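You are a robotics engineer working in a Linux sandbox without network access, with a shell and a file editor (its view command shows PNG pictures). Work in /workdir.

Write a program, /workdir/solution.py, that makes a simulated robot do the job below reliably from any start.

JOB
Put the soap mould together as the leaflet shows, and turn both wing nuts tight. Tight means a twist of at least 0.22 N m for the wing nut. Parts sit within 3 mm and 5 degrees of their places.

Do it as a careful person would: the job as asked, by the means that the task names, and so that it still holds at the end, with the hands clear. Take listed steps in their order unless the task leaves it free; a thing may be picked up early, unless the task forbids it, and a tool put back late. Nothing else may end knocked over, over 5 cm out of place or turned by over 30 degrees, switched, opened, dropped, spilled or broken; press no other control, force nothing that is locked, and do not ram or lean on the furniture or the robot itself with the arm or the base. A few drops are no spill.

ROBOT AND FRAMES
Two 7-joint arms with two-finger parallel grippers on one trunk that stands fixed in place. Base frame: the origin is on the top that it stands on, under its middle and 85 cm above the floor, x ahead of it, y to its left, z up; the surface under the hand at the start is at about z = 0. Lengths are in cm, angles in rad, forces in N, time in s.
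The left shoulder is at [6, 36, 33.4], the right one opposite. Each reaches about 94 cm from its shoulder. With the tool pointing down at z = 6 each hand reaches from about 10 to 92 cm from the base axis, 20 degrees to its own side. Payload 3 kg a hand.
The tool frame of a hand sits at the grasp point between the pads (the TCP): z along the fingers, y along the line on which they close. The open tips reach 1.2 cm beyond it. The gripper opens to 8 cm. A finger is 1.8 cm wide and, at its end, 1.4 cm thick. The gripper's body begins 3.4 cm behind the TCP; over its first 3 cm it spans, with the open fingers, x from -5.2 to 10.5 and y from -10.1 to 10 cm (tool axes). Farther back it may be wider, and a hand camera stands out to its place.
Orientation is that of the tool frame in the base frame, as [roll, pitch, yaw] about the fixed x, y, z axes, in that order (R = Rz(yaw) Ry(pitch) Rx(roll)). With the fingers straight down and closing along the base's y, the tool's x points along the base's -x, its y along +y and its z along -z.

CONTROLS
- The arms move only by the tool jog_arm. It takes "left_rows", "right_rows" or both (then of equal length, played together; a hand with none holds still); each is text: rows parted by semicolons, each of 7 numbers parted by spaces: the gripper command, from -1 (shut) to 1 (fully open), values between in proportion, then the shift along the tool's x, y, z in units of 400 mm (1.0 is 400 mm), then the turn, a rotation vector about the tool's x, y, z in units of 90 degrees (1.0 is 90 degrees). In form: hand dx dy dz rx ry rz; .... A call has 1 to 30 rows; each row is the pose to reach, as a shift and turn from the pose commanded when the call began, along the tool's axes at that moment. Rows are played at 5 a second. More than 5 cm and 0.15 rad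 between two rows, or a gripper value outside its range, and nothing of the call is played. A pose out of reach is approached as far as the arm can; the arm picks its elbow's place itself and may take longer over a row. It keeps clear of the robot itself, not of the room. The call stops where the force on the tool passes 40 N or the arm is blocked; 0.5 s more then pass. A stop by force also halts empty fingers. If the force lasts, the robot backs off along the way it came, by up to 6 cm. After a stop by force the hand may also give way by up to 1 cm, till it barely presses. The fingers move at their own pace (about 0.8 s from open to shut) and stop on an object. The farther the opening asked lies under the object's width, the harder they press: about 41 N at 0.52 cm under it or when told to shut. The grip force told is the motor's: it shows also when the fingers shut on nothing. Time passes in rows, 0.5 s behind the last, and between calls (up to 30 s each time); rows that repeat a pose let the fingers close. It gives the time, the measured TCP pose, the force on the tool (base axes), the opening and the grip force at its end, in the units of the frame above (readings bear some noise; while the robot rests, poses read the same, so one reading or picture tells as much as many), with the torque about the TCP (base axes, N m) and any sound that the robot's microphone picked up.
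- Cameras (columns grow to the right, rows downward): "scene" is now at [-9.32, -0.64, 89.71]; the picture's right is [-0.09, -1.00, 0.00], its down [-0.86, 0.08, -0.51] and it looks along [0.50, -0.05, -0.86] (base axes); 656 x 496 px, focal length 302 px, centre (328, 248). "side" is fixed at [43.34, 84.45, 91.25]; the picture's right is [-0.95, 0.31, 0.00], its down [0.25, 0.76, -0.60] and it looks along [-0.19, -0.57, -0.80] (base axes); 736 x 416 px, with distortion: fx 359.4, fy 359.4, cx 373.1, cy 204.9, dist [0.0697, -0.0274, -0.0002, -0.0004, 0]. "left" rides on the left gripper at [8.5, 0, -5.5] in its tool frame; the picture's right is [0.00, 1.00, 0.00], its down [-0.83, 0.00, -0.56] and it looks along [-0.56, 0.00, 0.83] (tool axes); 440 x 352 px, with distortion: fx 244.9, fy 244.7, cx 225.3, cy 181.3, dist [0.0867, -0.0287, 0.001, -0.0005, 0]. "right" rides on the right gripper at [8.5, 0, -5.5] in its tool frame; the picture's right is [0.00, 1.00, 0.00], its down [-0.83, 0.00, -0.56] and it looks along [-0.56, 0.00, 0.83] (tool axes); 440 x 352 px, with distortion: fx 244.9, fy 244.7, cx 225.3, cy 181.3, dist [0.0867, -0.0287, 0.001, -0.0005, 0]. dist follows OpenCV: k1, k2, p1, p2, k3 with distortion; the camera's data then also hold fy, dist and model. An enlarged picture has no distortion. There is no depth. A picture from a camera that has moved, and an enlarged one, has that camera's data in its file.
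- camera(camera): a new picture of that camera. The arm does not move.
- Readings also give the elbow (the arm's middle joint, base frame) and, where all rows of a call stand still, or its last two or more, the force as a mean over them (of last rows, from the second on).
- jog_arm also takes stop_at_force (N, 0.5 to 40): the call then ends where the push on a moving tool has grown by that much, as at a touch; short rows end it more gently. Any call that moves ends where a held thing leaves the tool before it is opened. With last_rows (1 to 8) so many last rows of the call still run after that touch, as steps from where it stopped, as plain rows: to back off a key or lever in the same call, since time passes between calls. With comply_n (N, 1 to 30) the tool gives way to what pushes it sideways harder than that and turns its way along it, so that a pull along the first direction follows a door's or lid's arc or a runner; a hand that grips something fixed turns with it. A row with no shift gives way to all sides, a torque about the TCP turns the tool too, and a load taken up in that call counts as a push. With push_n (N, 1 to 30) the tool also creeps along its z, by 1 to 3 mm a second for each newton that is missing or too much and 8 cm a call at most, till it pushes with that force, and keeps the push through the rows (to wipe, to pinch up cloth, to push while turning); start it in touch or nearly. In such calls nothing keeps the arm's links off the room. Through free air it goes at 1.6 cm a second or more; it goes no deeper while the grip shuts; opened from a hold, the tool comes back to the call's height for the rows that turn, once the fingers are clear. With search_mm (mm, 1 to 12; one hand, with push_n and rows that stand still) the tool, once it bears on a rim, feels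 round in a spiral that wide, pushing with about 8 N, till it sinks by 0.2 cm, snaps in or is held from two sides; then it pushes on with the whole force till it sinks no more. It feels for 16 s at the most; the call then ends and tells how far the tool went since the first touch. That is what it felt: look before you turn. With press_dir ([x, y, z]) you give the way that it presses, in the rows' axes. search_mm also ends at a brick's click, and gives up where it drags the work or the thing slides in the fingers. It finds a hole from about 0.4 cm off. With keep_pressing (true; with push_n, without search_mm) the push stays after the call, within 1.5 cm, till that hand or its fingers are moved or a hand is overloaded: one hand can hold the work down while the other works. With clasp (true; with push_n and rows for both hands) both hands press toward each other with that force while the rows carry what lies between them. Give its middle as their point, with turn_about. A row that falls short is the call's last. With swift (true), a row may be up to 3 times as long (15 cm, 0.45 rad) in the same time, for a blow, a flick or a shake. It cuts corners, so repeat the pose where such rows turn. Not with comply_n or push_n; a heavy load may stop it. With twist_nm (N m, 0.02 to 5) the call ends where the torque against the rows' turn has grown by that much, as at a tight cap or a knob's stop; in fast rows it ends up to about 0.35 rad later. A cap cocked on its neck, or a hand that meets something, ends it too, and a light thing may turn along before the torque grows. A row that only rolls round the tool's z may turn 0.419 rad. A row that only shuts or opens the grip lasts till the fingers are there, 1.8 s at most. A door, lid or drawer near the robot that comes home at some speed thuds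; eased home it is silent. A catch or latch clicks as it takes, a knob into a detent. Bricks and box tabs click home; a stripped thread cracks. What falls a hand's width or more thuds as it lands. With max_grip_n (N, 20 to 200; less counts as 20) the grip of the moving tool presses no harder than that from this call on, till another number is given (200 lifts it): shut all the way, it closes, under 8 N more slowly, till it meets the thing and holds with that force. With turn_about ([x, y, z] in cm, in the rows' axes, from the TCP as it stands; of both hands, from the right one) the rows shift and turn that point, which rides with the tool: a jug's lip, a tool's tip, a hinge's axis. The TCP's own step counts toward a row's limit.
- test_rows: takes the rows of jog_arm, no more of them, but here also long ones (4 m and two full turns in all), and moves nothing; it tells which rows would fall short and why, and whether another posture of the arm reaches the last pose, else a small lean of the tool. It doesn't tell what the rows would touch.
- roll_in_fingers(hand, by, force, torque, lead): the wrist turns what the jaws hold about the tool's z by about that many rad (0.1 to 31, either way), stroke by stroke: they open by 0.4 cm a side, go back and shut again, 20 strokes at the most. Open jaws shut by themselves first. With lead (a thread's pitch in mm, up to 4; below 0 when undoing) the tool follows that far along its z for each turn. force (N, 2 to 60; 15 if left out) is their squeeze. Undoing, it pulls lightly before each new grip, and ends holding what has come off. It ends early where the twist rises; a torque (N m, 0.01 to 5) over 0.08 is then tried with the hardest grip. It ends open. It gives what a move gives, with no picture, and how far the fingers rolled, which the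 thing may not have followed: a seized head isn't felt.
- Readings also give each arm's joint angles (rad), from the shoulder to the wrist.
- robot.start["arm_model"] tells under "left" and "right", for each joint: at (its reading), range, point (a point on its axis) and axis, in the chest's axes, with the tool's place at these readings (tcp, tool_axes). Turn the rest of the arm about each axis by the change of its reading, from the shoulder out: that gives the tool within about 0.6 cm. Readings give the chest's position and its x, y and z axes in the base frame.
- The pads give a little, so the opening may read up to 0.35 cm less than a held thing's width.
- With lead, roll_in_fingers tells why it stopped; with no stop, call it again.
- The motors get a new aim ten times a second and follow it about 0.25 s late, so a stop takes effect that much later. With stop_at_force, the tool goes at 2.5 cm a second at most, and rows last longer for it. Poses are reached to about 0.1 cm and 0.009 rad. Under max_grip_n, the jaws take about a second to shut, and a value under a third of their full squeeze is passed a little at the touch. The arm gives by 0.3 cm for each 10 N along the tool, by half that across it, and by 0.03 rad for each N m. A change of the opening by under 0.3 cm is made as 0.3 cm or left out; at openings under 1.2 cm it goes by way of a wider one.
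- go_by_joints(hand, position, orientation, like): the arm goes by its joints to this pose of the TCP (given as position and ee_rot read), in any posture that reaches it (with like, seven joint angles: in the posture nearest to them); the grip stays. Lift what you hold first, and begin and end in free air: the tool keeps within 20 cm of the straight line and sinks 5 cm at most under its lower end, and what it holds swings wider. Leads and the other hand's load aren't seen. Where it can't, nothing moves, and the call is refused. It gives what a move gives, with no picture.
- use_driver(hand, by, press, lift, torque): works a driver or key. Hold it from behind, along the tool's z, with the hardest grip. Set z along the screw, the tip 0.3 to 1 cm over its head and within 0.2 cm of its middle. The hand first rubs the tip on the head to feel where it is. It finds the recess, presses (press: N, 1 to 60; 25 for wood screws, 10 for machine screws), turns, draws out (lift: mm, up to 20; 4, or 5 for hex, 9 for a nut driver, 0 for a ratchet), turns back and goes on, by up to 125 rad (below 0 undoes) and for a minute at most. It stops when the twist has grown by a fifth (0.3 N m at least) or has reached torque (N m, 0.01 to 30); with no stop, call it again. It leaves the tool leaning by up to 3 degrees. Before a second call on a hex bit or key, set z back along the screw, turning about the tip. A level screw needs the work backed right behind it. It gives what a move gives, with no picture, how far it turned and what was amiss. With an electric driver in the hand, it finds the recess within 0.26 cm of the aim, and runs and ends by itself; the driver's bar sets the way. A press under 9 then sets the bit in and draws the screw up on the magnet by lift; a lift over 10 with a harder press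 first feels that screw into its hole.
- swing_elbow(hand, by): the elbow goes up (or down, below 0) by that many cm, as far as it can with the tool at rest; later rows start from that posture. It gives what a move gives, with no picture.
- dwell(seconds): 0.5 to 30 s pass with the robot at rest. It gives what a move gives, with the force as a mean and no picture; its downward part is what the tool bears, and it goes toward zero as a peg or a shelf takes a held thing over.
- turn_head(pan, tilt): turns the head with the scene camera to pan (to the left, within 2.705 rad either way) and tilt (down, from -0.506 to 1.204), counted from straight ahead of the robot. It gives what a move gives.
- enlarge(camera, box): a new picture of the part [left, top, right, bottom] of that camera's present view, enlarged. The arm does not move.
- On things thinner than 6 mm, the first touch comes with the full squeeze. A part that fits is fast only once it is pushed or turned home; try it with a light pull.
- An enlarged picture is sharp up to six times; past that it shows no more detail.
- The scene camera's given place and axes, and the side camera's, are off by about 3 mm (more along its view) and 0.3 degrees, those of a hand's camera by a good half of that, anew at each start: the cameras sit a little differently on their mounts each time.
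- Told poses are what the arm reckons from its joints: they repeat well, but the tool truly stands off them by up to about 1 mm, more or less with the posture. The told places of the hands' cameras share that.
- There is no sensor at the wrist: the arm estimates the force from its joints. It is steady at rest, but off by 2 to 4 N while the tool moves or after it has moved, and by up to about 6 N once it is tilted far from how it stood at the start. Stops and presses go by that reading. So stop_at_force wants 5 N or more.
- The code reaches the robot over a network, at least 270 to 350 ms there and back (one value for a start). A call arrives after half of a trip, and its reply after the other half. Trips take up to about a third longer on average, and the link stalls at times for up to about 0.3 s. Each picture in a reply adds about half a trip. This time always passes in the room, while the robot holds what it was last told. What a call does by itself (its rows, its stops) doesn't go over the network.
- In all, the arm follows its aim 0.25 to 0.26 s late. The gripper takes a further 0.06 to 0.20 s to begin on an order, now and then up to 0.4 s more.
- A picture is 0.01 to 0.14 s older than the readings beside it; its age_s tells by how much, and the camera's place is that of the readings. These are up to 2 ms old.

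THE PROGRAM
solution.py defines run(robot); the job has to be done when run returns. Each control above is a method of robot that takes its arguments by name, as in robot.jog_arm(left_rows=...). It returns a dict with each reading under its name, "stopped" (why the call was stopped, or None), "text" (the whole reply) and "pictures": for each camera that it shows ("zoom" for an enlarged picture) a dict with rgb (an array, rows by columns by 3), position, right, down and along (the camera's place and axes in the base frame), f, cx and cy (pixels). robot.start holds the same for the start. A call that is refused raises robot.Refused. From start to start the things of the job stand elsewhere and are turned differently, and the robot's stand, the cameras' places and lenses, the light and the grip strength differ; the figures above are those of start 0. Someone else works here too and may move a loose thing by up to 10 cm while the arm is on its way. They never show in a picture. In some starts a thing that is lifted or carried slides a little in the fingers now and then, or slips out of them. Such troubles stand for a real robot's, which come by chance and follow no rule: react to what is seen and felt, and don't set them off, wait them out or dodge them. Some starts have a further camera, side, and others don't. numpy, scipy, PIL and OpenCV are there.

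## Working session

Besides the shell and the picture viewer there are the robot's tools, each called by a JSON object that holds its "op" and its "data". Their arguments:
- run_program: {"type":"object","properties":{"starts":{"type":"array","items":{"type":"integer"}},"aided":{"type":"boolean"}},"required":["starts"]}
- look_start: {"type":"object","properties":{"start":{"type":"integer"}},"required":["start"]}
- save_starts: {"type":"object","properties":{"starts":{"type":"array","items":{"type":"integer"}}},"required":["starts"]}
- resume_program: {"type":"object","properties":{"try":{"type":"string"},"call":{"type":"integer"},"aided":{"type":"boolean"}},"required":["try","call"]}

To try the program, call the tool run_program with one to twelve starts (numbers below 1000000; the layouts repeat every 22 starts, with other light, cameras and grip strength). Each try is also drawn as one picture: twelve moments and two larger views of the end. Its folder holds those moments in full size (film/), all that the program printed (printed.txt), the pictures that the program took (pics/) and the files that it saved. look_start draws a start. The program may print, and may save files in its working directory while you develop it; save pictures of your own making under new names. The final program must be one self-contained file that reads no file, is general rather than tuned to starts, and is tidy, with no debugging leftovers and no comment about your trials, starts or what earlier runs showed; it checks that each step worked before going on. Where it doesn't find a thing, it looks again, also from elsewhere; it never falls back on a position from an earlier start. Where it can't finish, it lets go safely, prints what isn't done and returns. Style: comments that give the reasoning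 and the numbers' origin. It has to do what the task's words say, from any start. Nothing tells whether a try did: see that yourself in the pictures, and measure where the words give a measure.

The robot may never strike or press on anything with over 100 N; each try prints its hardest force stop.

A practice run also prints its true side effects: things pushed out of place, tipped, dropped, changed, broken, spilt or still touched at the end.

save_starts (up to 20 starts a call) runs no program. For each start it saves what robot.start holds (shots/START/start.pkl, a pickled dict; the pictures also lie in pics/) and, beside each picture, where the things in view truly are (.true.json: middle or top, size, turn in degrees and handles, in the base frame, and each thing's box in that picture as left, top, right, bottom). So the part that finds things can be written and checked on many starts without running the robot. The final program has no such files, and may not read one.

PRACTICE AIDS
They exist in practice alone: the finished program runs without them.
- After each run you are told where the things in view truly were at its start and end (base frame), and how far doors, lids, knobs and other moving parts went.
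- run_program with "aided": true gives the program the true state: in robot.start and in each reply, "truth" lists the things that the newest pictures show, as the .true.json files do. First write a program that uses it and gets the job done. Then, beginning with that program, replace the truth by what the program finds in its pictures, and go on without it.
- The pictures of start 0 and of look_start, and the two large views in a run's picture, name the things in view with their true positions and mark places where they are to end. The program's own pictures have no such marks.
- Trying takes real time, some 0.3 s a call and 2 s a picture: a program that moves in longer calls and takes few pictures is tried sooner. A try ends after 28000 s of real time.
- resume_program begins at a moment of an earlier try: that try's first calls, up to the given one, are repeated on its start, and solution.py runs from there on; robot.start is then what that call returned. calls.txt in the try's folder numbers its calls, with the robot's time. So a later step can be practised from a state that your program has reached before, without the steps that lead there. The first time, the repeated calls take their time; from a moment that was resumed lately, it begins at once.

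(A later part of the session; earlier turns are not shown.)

```bash
cd /workdir; cat dev/src/80_job*; cat dev/src/00_head*
```

```text
# ----------------------------------------------------------------------------
# The job
# ----------------------------------------------------------------------------

QUARTER = turn(Z, 90 * DEG)
# The leaflet's steps: each part's kind and its seat in the frame of the mould. A nut goes as
# far as the start of its thread; a block's lip points at the middle.
LEAFLET = ([("side", shift(x, 0, GROOVE_FLOOR) @ QUARTER) for x in (SIDE_X, -SIDE_X)]
           + [("long divider", shift(0, 0, GROOVE_FLOOR) @ QUARTER)]
           + [("end", shift(0, y, BASE_TOP)) for y in (END_Y, -END_Y)]
           + [("cross divider", shift(0, y, BASE_TOP)) for y in (0, CELL_Y, -CELL_Y)]
           + [("clamp block", shift(0, way * STUD_Y, BASE_TOP) @ turn(Z, -way * 90 * DEG)) for way in (1, -1)]
           + [("wing nut", shift(0, y, THREAD_TOP)) for y in (STUD_Y, -STUD_Y)])
KIT = collections.Counter(kind for kind, _ in LEAFLET)
# Places for the camera that between them look behind everything on the bench.
OUTLOOKS = [(31, -3, 50), (28, -20, 42), (30, 16, 42), (42, -6, 42)]


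class Job:
    def __init__(self, robot):
        readings, self.bench = dict(robot.start), Bench()
        self.left, self.right = (Arm(robot, side, readings, self.bench) for side in ("left", "right"))
        self.left.other, self.right.other = self.right, self.left

    @property
    def arms(self):
        """Both arms, the one that is over the bench first."""
        return sorted((self.left, self.right), key=lambda arm: abs(arm.pose[1, 3]))

    def loose(self, kind):
        return [part for part in self.bench.parts if part.kind == kind and part.seat is None]

    def missing(self, kind):
        return KIT[kind] - sum(part.kind == kind for part in self.bench.parts)

    # Finding things

    def survey(self):
        """Finds the base, measures both cameras on it and finds the parts."""
        bench = self.bench
        for arm in self.arms:
            arm.line(shift(-8, 0, max(4, 38 - arm.aim[2, 3])) @ arm.aim)
        for eye in OUTLOOKS:
            overlook(self.left, eye)
            picture = mosaic(self.left)
            frame, support = find_base(picture)
            if support > 0.45:
                break
        else:
            raise Setback("the base is nowhere to be seen")
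        bench.frame = frame
        bench.parts = [Part(kind, frame @ slot) for kind, slot in SLOTS]
        calibrate(self.left, [picture])
        picture.wood = self.left.wood
        for part, (_, slot) in zip(bench.parts, SLOTS):
            part.pose = bench.frame @ slot
        play = (0.3, 0.05, 0.02, 0.02, 0.005, 0.005)  # a board can slide along its slot and lean a little
        bench.parts = [part for part in bench.parts
                       if verify(part.kind, part.pose, [picture], bench.hiders((part,)), play, 0.3)[1] > 0.37]
        self.search(picture)
        calibrate(self.right)

    def search(self, picture):
        """Looks closely at whatever in a wide picture may be a missing part."""
        bench = self.bench
        guesses = {kind: [Part(kind, where) for where, score in sightings(kind, picture, bench) if score > 0.35]
                   for kind in KIT if self.missing(kind)}
        likely = {kind: parts[:self.missing(kind)] for kind, parts in guesses.items()}
        bench.parts += sum(likely.values(), [])  # to keep the hand off them meanwhile
        for kind, parts in guesses.items():
            for part in parts[:len(likely[kind]) + 2]:
                if part in bench.parts or self.missing(kind):
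                    self.confirm(part)

    def confirm(self, part):
        """Keeps a part among the known ones only if close pictures show it near its pose."""
        bench = self.bench
        calibrated = [arm for arm in self.arms if arm.wood is not None]
        pictures = close_ups(calibrated, part.middle, part.shape.size / 2, edgewise(part))
        if part in bench.parts:
            bench.parts.remove(part)
        if pictures:
            where, support = recognise(part, pictures, bench)
            if support > 0.48:
                part.pose, part.seat, part.tight = at_rest(bench, part, where), None, False
                bench.parts.append(part)

    def find(self, kind, seat):
        """Looks until no part of a kind is missing: in the seat, which it may have slipped into, then all over."""
        if self.missing(kind):
            self.confirm(Part(kind, self.bench.frame @ seat))
        for eye in OUTLOOKS:
            if self.missing(kind):
                overlook(self.left, eye)
                self.search(mosaic(self.left))
        if not self.loose(kind):
            raise Stuck(f"no {kind} is to be seen")

    # Putting together

    def move(self, *plans):
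        """Takes a part to another place, by one hand or by both in turn, and looks how it has come to rest."""
        (take if len(plans) == 1 else hand_over)(*plans)
        set_down(plans[-1].arm, plans[-1].target)
        self.confirm(plans[-1].part)

    def dig_out(self, part, seat):
        """Takes the mould apart round a part that has fallen into it, the nearest first, and puts that part aside."""
        while not (plans := plan_aside(self.arms, part, seat)):
            in_way = sorted(self.bench.uppermost(), key=lambda other: clearance(part.boxes, other.boxes))
            plans = next(filter(None, (plan_aside(self.arms, other, other.seat) for other in in_way)), None)
            if not plans:
                raise Stuck(f"no hand gets at the {part.kind} in the mould")
            self.move(*plans)
            self.confirm(part)
        self.move(*plans)

    def draw_out(self, plan):
        """Drags a part toward the open, and looks whether it has come along."""
        before = plan.part.middle
        drag(plan)
        self.confirm(plan.part)
        if np.linalg.norm(plan.part.middle - before) < 1:
            plan.part.visited.append(plan.target)  # so that the next try goes another way
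            raise Setback(f"the {plan.part.kind} did not come along with the fingers")

    def fit_next(self, kind, seat):
        """One move toward a step of the leaflet: the plainest that is open."""
        self.left.errand = self.right.errand = None
        for part in self.loose(kind):
            if kind == "wing nut" and np.abs(part.pose[2, [0, 2]]).max() < np.sin(NUT_ROLL / 2):
                self.confirm(part)  # it lay with level wings when it was seen, and may have rolled since
        self.find(kind, seat)
        parts, arms = self.loose(kind), self.arms
        for part, (_, target) in itertools.product(parts, seat_poses(self.bench, kind, seat)):
            if in_place(part, target):
                part.seat = inv(self.bench.frame) @ target
                return
        plan = cheapest(plan_fit(arms, part, seat) for part in parts)
        if not parts[0].is_board and (plan is None or plan.cost > AWKWARD):
            detour = cheapest(plan_detour(arms, part, seat) for part in parts)
            if detour and detour is cheapest([plan, detour]):
                return self.move(detour)
        if plan:
            take(plan)
            return put_in(plan.arm, plan.target)
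        for part in parts:
            if kind != "wing nut" and (plans := plan_handover(arms, part, seat)):
                hand_over(*plans)
                return put_in(plans[1].arm, plans[1].target)
        if plan := cheapest(plan_rescue(arms, part, seat) for part in parts if not part.is_board):
            return self.move(plan)
        for part in parts:
            if np.less(np.abs(carry(inv(self.bench.frame), part.middle)), (SIDE_X, END_Y, MOULD_TOP)).all():
                return self.dig_out(part, seat)
        # Only what lies on the floor can be dragged, not what has come to lie on the mould.
        if plan := cheapest(plan_drag(arms, part) for part in parts if part.middle[2] < 4.5):
            return self.draw_out(plan)
        for part in parts:
            self.confirm(part)
        raise Stuck(f"no hand gets at the {kind}")

    def free_hands(self):
        """Gets both hands empty and into free air. Returns the parts that they held."""
        held = [arm.held for arm in self.arms if arm.held]
        for arm in self.arms:
            if arm.held:
                with contextlib.suppress(Lost):
                    check_grip(arm)
                    put_back(arm)
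            if arm.opening == 0:
                arm.grip(opening_for(arm.width))
            if arm.pose[2, 3] < 15:
                arm.line(arm.above(arm.aim, 4))
        return held

    def recover(self, setback):
        """Notes where a move went wrong, so that the next plan is another, and looks for what has gone astray."""
        print(f"Setback: {setback}")
        lost = [setback.part] if isinstance(setback, Lost) else []
        for arm in self.arms:
            if isinstance(setback, Stuck):
                arm.mishaps.clear()  # with no other way known, those that were ruled out get another chance
            elif arm.errand is not None:
                arm.mishaps.append((arm.errand, GOT_AWAY if lost or "left the tool" in str(setback) else HELD_UP))
            arm.errand = None
        for part in lost + self.free_hands():
            self.confirm(part)

    def fitted(self, kind, seat):
        """The part of that kind that is in a seat, if one is."""
        return next((part for part in self.bench.seated() if part.kind == kind and gap(part.seat, seat)[0] < 1), None)

    def is_done(self, kind, seat):
        part = self.fitted(kind, seat)
        return part is not None and (kind != "wing nut" or part.tight)

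    def steps_left(self):
        return [step for step, (kind, seat) in enumerate(LEAFLET) if not self.is_done(kind, seat)]

    def assemble(self):
        """Always works on the first step that is not done, which may be one that had to be undone."""
        # A lying nut takes up to six moves, and more if it falls. Three looks that bring up no way on are enough.
        patience = [24] * len(LEAFLET)
        while self.steps_left():
            step = self.steps_left()[0]
            kind, seat = LEAFLET[step]
            part = self.fitted(kind, seat)
            if patience[step] <= 0:
                raise Setback(f"the {kind} is not {'tight' if part else 'in'}")
            patience[step] -= 1
            try:
                if part:
                    tighten(self.arms, part)
                else:
                    self.fit_next(kind, seat)
            except Setback as setback:
                patience[step] -= 7 if isinstance(setback, Stuck) else 0
                self.recover(setback)

    def inspect(self):
        """A last look at the whole mould, and a closer one where a part does not show clearly in its seat."""
        bench = self.bench

        def look(point, radius):
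            pictures = close_ups(self.arms, point, radius) or []
            for picture in pictures:
                picture.camera = bench.frame @ inv(see_mould(bench, picture)) @ picture.camera
            return pictures

        def shows(part, pictures):
            fits = [verify(part.kind, part.pose, [picture], bench.hiders((part,)), (0.1,) * 3 + (0.02,) * 3, 0.25)
                    for picture in pictures]
            return any(support > 0.4 and gap(where, part.pose)[0] < 0.3 for where, support in fits)

        whole = look(carry(bench.frame, MOULD_TOP * Z), 13)
        for part in bench.seated():
            if not (shows(part, whole) or shows(part, look(part.middle, 7))):
                part.seat = None
                raise Setback(f"a {part.kind} does not show in its seat")


def run(robot):
    job = Job(robot)
    try:
        job.survey()
        job.assemble()
        job.inspect()
        print("The mould is together and both wing nuts are tight.")
    except Exception as reason:  # whatever the trouble is, the hands still have to let go and get clear
        undone = ", ".join(LEAFLET[step][0] for step in job.steps_left())
        print(f"Not done: {reason}. Steps left: {undone or 'none known'}.")
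        job.free_hands()
    for arm in job.arms:
        with contextlib.suppress(Setback):
            arm.park()
"""Puts the soap mould together as its leaflet shows, and turns both wing nuts tight.

The leaflet's order: two sides, the long divider, two ends, three cross dividers, two clamp
blocks, two wing nuts.

All is measured with the hands' cameras, by laying the edges of known shapes on those in enlarged
pictures: first the base, then each part before it is taken, in the fingers, and in its seat.
A part that no hand can bring straight in is stood up on the floor or handed to the other arm;
one that lies in a tight corner is first lifted or drawn out into the open; for one that has fallen
into the mould, what hems it in is taken out again. A check that fails raises a Setback: the hands
are emptied, the part is looked for, and the step is planned anew.
"""

import collections
import contextlib
import functools
import itertools
import random

import cv2
import numpy as np
from scipy.spatial.transform import Rotation
```

```bash
cd /workdir; cat dev/src/50_arm.py; cat dev/src/55_eyes.py
```

```text
# ----------------------------------------------------------------------------
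# Moving an arm
# ----------------------------------------------------------------------------

# The first joint stays turned a little inward, so that the shoulder's bulges point away from the bench.
PARKED = np.array([0.3, -0.65, -1.0, 2.1, -0.55, 1.4, -0.8])
# Moves by the joints are fast, and a touch on the way could pass 100 N. The arm's model is good
# to 0.6 cm and the joints lag unevenly by about as much, so such a move keeps this far off all things.
MARGIN = 1.5
# How much it tells against a pose that a part got away there, which may be chance, or that the arm was held up.
GOT_AWAY, HELD_UP = 1, 4


class Setback(Exception):
    """A step did not work out; the job goes on from a fresh look."""


class Stuck(Setback):
    """No way on is known, and only a better look could bring one up."""


class Arm:
    """One arm, its gripper and its camera."""

    def __init__(self, robot, side, readings, bench):
        self.robot, self.side, self.readings, self.bench = robot, side, readings, bench
        self.chain = Chain(robot.start, side)
        self.other = None
        # The pose it is making for, and those at which something went wrong, with how much that tells against them.
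        self.errand, self.mishaps = None, []
        # Rows count from the commanded pose, which no reading gives.
        self.aim = self.pose
        self.opening = float(np.clip(self.width, 0, 8))
        # The part in the fingers, how it was taken, and its pose in the tool's frame.
        self.held, self.grasp, self.hold = None, None, None
        # How the camera truly sits against where it is said to be, and how it sees the base's wood.
        self.mount, self.wood = np.eye(4), None
        x, y, _ = self.chain.shoulder
        # Its foot and column, with the 1.5 to 2 cm that the robot keeps clear of itself.
        self.column = np.array([box((x - 17, x), (y - 10, y + 10), (0, 10)),
                                *post(x, y, 9.8, 10.5), *post(x, y, 8.3, 42)])
        bench.stand = np.concatenate([bench.stand, self.column])
        self.parked = np.concatenate([self.chain.limbs(PARKED, 1.5)[0], self.chain.forward(PARKED)[0] @ hand_boxes(8)])

    def read(self, name):
        return np.array(self.readings[f"{self.side}_{name}"], float)

    @property
    def pose(self):
        return pose(self.read("position"), Rotation.from_euler("xyz", self.read("ee_rot")).as_matrix())

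    @property
    def joints(self):
        return self.read("joint angles")

    @property
    def roll(self):
        """How far the last joint has turned the hand about its fingers, from the middle of its range."""
        return (self.joints[6] - self.chain.mid[6]) * np.sign(self.chain.axes[6] @ self.chain.tool[:3, 2])

    @property
    def width(self):
        return float(self.read("gripper_width"))

    # Room

    def boxes(self):
        """The hand and what it holds, in the tool's frame."""
        hand = hand_boxes(self.width)
        return np.concatenate([hand, self.hold @ self.held.shape.boxes]) if self.held else hand

    def obstacles(self):
        """What the hand has to keep off. The other arm counts as it stands now."""
        other = self.other
        return np.concatenate([self.bench.boxes((self.held, other.held)),
                               other.chain.limbs(other.joints, 1.5)[0], other.pose @ other.boxes()])

    def forearm_gaps(self, joints):
        """The gaps between the forearm and each of the bench's things and of the other arm's column."""
        fixed = self.bench.boxes((self.held, self.other.held))
        not_own = ~(fixed[:, None] == self.column).all((2, 3)).any(1)
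        return clearance(self.chain.limbs(joints)[:, 4:], fixed[not_own], MARGIN + 1, singly=True)

    def above(self, tool, least):
        """A pose at least so far above this one, and little more, at which the hand is in free air."""
        poses = np.array([lifted(tool, height) for height in least + np.arange(12)])
        gaps = clearance(poses[:, None] @ self.boxes(), self.obstacles(), MARGIN, singly=True)
        # A tall thing stays as near at every height; that is no reason to stay near the low ones, too.
        return poses[((gaps - gaps.max(0)).min(1) - 0.08 * np.arange(12)).argmax()]

    def posture(self, target, near=None, below=None):
        """The best joint angles for a pose and what they cost, or (None, inf).

        With `below`, the arm has to get from there to that second pose as well.
        """
        joints = self.chain.postures(target)
        if not len(joints):
            return None, np.inf

        def strain(joints):
            room = self.forearm_gaps(joints).min(1)
            return np.where(room > 0.2, self.chain.strain(joints) + 0.5 * np.maximum(0, 2 - room), np.inf)

        cost = strain(joints)
        if below is not None:
            lower, arrived = self.chain.solve(below, joints, hold_third=True)
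            arrived &= (self.chain.room(lower) > 0.12) & (np.abs(lower - joints).max(1) < 1)
            cost = np.where(arrived, np.maximum(cost, strain(lower)), np.inf)
        if near is not None:
            cost += 0.1 * np.abs(joints - near).sum(1)
        return (joints[cost.argmin()], cost.min()) if cost.min() < np.inf else (None, np.inf)

    def approach(self, goal, near=None):
        """The same for coming down to a pose past the other arm.

        Where that went wrong before, it costs more; where the arm was held up twice, it is ruled out.
        """
        room = clearance(np.array([lifted(goal, height) @ HAND for height in (0, 4, 8)]), self.other.parked).min()
        doubt = sum(weight for failed, weight in self.mishaps if np.less(gap(failed, goal), (4, 0.4)).all())
        if room < 0.5 or doubt >= 2 * HELD_UP:
            return None, np.inf
        joints, cost = self.posture(lifted(goal, 7), near, goal)
        return joints, cost + max(0, 2 - room) + doubt

    # Straight moves

    def play(self, poses, **options):
        """One call of jog_arm through these tool poses; returns why it stopped, if it did."""
        steps = [step_of(inv(self.aim) @ row) / np.repeat([40, np.pi / 2], 3) for row in poses]
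        rows = "; ".join(" ".join(f"{n:.5f}" for n in (self.opening / 4 - 1, *step)) for step in steps)
        reply = self.robot.jog_arm(**{f"{self.side}_rows": rows}, **options)
        self.readings.update(reply)
        distance, angle = gap(poses[-1], self.pose)
        if reply["stopped"] or "push_n" in options or distance > 0.6 or angle > 0.1:
            way = poses[-1][:3, 3] - self.aim[:3, 3]
            if "row's line" in str(reply["stopped"]) and np.linalg.norm(way) > 0.05:
                share = (self.pose[:3, 3] - self.aim[:3, 3]) @ way / (way @ way)
                self.aim = between(self.aim, poses[-1], share)
            else:
                self.aim = self.pose
            if not reply["stopped"] and "push_n" not in options:
                return "the arm fell short"
        else:
            self.aim = poses[-1]
        return reply["stopped"]

    def line(self, target, stride=3.0, **options):
        """Straight to a pose. A row may be 5 cm and 0.15 rad long."""
        start = self.aim
        distance, angle = gap(start, target)
        count = int(max(1, np.ceil(distance / stride), np.ceil(angle / 0.12)))
        poses = [between(start, target, (k + 1) / count) for k in range(count)] + [target]
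        for first in range(0, len(poses), 30):
            stopped = self.play(poses[first:first + 30], **options)
            if stopped:
                return stopped
        return None

    def grip(self, opening):
        self.opening = float(np.clip(opening, 0, 8))
        self.play([self.aim] * 2)

    # Moves by the joints

    def route(self, target, joints, refused=(), wary=False):
        """Stops on a clear way to a posture, or None. Between stops the joints turn evenly.

        `refused` lists the legs, as pairs of postures, that the robot would not go.
        A wary way keeps what the hand holds from over the PITS.
        """
        boxes, obstacles = self.boxes(), self.obstacles()
        Stop = collections.namedtuple("Stop", "tool joints")

        def gaps(path):
            tools = self.chain.forward(path)[0][:, None]
            found = [clearance(tools @ boxes, obstacles, MARGIN + 1, singly=True), self.forearm_gaps(path)]
            if wary:
                found.append(clearance(tools @ box(*[(0, 0.1)] * 3), self.bench.frame @ PITS, MARGIN + 1, singly=True))
            return np.concatenate(found, 1)

        def sweep(tools, others):
            """About how far the hand's rim, 10 cm out, goes from each of some poses to the others."""
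            return np.linalg.norm((tools - others) * (7, 7, 7, 1), axis=(-2, -1))

        ends = np.array([self.joints, joints])
        end_tools, end_gaps, verdicts = self.chain.forward(ends)[0], gaps(ends), {}

        def keeps_off(path):
            """Only a thing that is within the margin at an end may be so on the way, and only near that end."""
            away = sweep(self.chain.forward(path)[0][:, None], end_tools)
            return (gaps(path) > np.minimum(MARGIN, (end_gaps - 0.3 + 0.1 * away[..., None]).min(1))).all()

        def clear(a, b):
            key = np.r_[a.joints, b.joints].tobytes()
            if key not in verdicts:
                path = np.linspace(a.joints, b.joints, 13)
                tools = self.chain.forward(path)[0]
                places, steps = tools[:, :3, 3], 12 * sweep(tools[1:], tools[:-1]).max() / MARGIN
                # The robot itself refuses a way that sinks by 5 cm or strays by 20.
                verdicts[key] = (
                    min(places[0, 2], places[-1, 2]) - places[:, 2].min() < 4
                    and np.linalg.norm(places - np.linspace(places[0], places[-1], 13), axis=1).max() < 18
                    and all(np.abs(np.subtract(leg, (a.joints, b.joints))).max() > 0.15 for leg in refused)
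                    and keeps_off(path) and (steps < 12 or keeps_off(np.linspace(a.joints, b.joints, int(steps) + 2))))
            return verdicts[key]

        def stop_at(position, like):
            """The tool turned as it is in a posture, but at another place."""
            moved = pose(position, self.chain.forward(like)[0][0, :3, :3])
            (found,), (arrived,) = self.chain.solve(moved, like)
            good = arrived and np.abs(found - like).max() < 1.2 and self.chain.room(found) > 0.1
            return [Stop(moved, found)] if good else []

        def way_on(way, move, like):
            return [way + [stop] for stop in stop_at(way[-1].tool[:3, 3] + move, like) if clear(way[-1], stop)]

        def plain_ways(end):
            """Ways out of an end that don't turn the hand: upward, or toward the open middle."""
            inward = OPEN_AIR - end.tool[:3, 3]
            moves = [4 * Z, 10 * Z, 22 * Z, 0.4 * inward, inward] + [10 * unit(inward * mask) for mask in (X, Y, X + Y)]
            return [way for move in moves if np.linalg.norm(move) > 3 for way in way_on([end], move, end.joints)]

        def random_ways(ways, far_end):
            """Out of a tight corner: a step any way from any stop, turning a little toward the far end."""
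            return [new for way in chance.choices(ways, k=16) for new in way_on(
                way, 0.2 * (OPEN_AIR - way[-1].tool[:3, 3]) + [chance.gauss(0, 5) for _ in range(3)],
                way[-1].joints + chance.random() ** 2 * (far_end.joints - way[-1].joints) / 2)]

        def length(way):
            return sum(6 + gap(a.tool, b.tool)[0] for a, b in zip(way, way[1:]))

        start, goal, chance = Stop(self.pose, self.joints), Stop(target, joints), random.Random(len(refused))
        exits, entries, tried = [[start]], [[goal]], set()
        for attempt in range(3 if wary else 12):
            # Joints swing the hand in an arc; more legs hold it nearer to the straight line.
            links = sorted((a + b + 8 * legs, k, m, legs) for (k, a), (m, b), legs in itertools.product(
                enumerate(map(length, exits)), enumerate(map(length, entries)), (1, 2, 3) if attempt else (1,))
                if (k, m, legs) not in tried)
            for _, k, m, legs in links[:250] if attempt < 2 else chance.sample(links, min(len(links), 60)):
                tried.add((k, m, legs))
                first, last = exits[k][-1], entries[m][-1]
                middle = [stop for share in np.arange(1, legs) / legs for stop in stop_at(
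                    (first.tool + share * (last.tool - first.tool))[:3, 3],
                    first.joints + share * (last.joints - first.joints))]
                if all(clear(a, b) for a, b in zip([first] + middle, middle + [last])):
                    return exits[k][1:] + middle + entries[m][::-1]
            exits += random_ways(exits, goal) if attempt else plain_ways(start)
            entries += random_ways(entries, start) if attempt else plain_ways(goal)
        return None

    def travel(self, target, joints=None):
        """Through free air to a pose."""
        if joints is None:
            joints = self.posture(target, self.joints)[0]
        refused, small_load = [], self.held and not self.held.is_board
        while joints is not None and len(refused) < 6:
            stops = small_load and self.route(target, joints, refused, wary=True) or self.route(target, joints, refused)
            if not stops:
                break
            for stop, like in stops:
                try:
                    reply = self.robot.go_by_joints(
                        hand=self.side, position=stop[:3, 3].tolist(), like=like.tolist(),
                        orientation=Rotation.from_matrix(stop[:3, :3]).as_euler("xyz").tolist())
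                except self.robot.Refused:
                    refused.append((self.joints, like))
                    break
                self.readings.update(reply)
                self.aim = stop
                if reply["stopped"] or gap(stop, self.pose)[0] > 1:
                    self.aim = self.pose
                    raise Setback(f"the {self.side} arm was stopped on its way: {reply['stopped']}")
            else:
                return
        raise Setback(f"the {self.side} arm has no clear way")

    def hover(self, goal, height):
        """Through free air to some height over a pose, in a posture that can go down to it."""
        target, self.errand = self.above(goal, height), goal
        joints, _ = self.posture(target, self.joints, goal)
        if joints is None:
            raise Setback(f"the {self.side} arm does not reach there")
        self.travel(target, joints)

    def park(self):
        """Out to its own side, high over the table and out of the other arm's way."""
        if np.abs(self.joints - PARKED).max() > 0.1:
            self.travel(self.chain.forward(PARKED)[0][0], PARKED)


# ----------------------------------------------------------------------------
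# Looking
# ----------------------------------------------------------------------------

def zoom(arm, cut):
    return arm.robot.enlarge(camera=arm.side, box=np.round(cut).astype(int).tolist())["pictures"]["zoom"]


def as_picture(arm, shot):
    return Picture(shot, arm.mount, arm.pose @ hand_boxes(arm.width)[:6], arm.wood)


def snap(arm, points=None):
    """A picture of the arm's camera, enlarged so that it just takes in the points."""
    lens = arm.robot.start["pictures"][arm.side]
    size = np.array(lens["rgb"].shape[1::-1], float)
    middle, half = size / 2, size / 2
    if points is not None:
        local = carry(inv(arm.pose @ CAMERA), points)
        pixels = np.clip(lens["f"] * local[:, :2] / np.maximum(local[:, 2:], 1) + (lens["cx"], lens["cy"]), 0, size)
        half = size / 2 * max((np.ptp(pixels, axis=0) / size).max(), 1 / 6)  # sharp up to six times
        middle = np.clip((pixels.min(0) + pixels.max(0)) / 2, half, size - half)
    return as_picture(arm, zoom(arm, np.r_[middle - half, middle + half]))


def mosaic(arm):
    """The camera's whole view at twice its detail, put together from four enlarged pictures."""
    lens = arm.robot.start["pictures"][arm.side]
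    size = np.array(lens["rgb"].shape[1::-1])
    whole = {"rgb": np.zeros((*2 * size[::-1], 3), np.uint8), **{name: 2 * lens[name] for name in ("f", "cx", "cy")}}
    for corner in itertools.product((0, 0.48), repeat=2):
        tile = zoom(arm, np.r_[size * corner, size * np.add(corner, 0.52)])
        ratio = whole["f"] / tile["f"]
        origin = [whole[name] - 0.5 - ratio * (tile[name] - 0.5) for name in ("cx", "cy")]
        cv2.warpAffine(np.ascontiguousarray(tile["rgb"]), np.c_[ratio * np.eye(2), origin], (2 * size).tolist(),
                       whole["rgb"], cv2.INTER_LINEAR, cv2.BORDER_TRANSPARENT)
    return as_picture(arm, {**tile, **whole})


def around(point, radius):
    return point + radius * np.r_[np.eye(3), -np.eye(3)]


def edgewise(part):
    """Places from which a board shows little more than an edge."""
    return carry(part.pose, [(x, 0, z) for x in (-12, 0, 12) for z in (-20, 25)]) if part.is_board else ()


def go_look(arm, point, radius, unlike=(), yaw=None):
    """Brings the camera to a thing of that radius, to see it from another side than the eyes `unlike`."""
    arm.other.park()
    distance = 16 + radius  # the fingers, 10 cm ahead of the camera, stay well clear of it
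    leeway = min(0.4, 0.7 - radius / distance)
    options = []
    for heading, tilt, aside in itertools.product(
            np.arange(12) * 30 * DEG if yaw is None else [yaw], (0, 17 * DEG, 34 * DEG), (0, -leeway, leeway)):
        tool = from_above((0, 0, 0), heading, tilt)
        # The point lies a little above the picture's middle, clear of the fingers.
        tool[:3, 3] = point - carry(tool @ CAMERA, distance * unit(np.array([aside, -0.1, 1])))
        eye = carry(tool, CAMERA[:3, 3])
        parted = min([np.arccos(np.clip(unit(eye - point) @ unit(seen - point), -1, 1)) for seen in unlike] + [9])
        cost = 3 * max(0, 40 * DEG - parted) + 0.2 * abs(aside) + tilt ** 2 + 0.1 * gap(tool, arm.aim)[1]
        options.append((cost, tool, eye))
    tools = np.array([tool for _, tool, _ in options])
    room = clearance(tools[:, None] @ arm.boxes(), arm.obstacles())
    ranked = []
    for (cost, tool, eye), free in zip(options, room):
        if free > 2:
            hidden = sum(shape.hides(carry(inv(where), around(point, 0.8)), carry(inv(where), eye)).mean()
                         for shape, where in arm.bench.hiders()[1:]
                         if np.linalg.norm(carry(where, shape.middle) - point) > 1.5)
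            ranked.append((cost + 2 * hidden + 0.3 * (4 - free), tool))
    ranked.sort(key=lambda option: option[0])
    best = (np.inf, None, None)
    for cost, tool in ranked:
        if cost + 0.3 > best[0]:
            break
        joints, strain = arm.posture(tool, arm.joints)
        if cost + strain < best[0] and arm.route(tool, joints):
            best = (cost + strain, tool, joints)
    if best[1] is None:
        raise Setback(f"the {arm.side} camera cannot get there")
    arm.travel(*best[1:])


def close_ups(arms, point, radius, unlike=()):
    """Two pictures of a place from different sides, by the first arm that gets there; or None."""
    for arm in arms:
        pictures = []
        try:
            for _ in range(2):
                go_look(arm, point, radius, [*unlike, *(picture.eye for picture in pictures)])
                pictures.append(snap(arm, around(point, radius + 1.5)))
            return pictures
        except Setback:
            continue
    return None


def overlook(arm, eye, yaw=0.0):
    """Brings the camera to a place, looking straight down."""
    arm.other.park()
    tool = from_above((0, 0, 0), yaw, np.arcsin(-CAMERA[0, 2]))
    tool[:3, 3] = eye - carry(tool, CAMERA[:3, 3])
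    arm.travel(tool)


def calibrate(arm, earlier=()):
    """Measures the base, and how the camera sits on the hand, by looking from three sides."""
    bench, pictures = arm.bench, list(earlier)
    for yaw in (0, -90 * DEG, 90 * DEG, 45 * DEG, -45 * DEG):
        if len(pictures) < 3 + len(earlier):
            try:
                go_look(arm, carry(bench.frame, BASE_TOP * Z), 14, yaw=yaw)
            except Setback:
                continue
            pictures.append(snap(arm, carry(bench.frame, BASE.corners * (1.15, 1.1, 0.3))))
    if len(pictures) < 2:
        raise Setback(f"the {arm.side} camera does not get a view of the base")
    bench.frame, arm.mount = fit_base(bench.frame, pictures, bench.hiders()[1:])
    for picture in pictures:
        picture.camera = picture.told @ arm.mount
    arm.wood = np.median([wood_hue(picture, bench.frame) for picture in pictures], 0)
```

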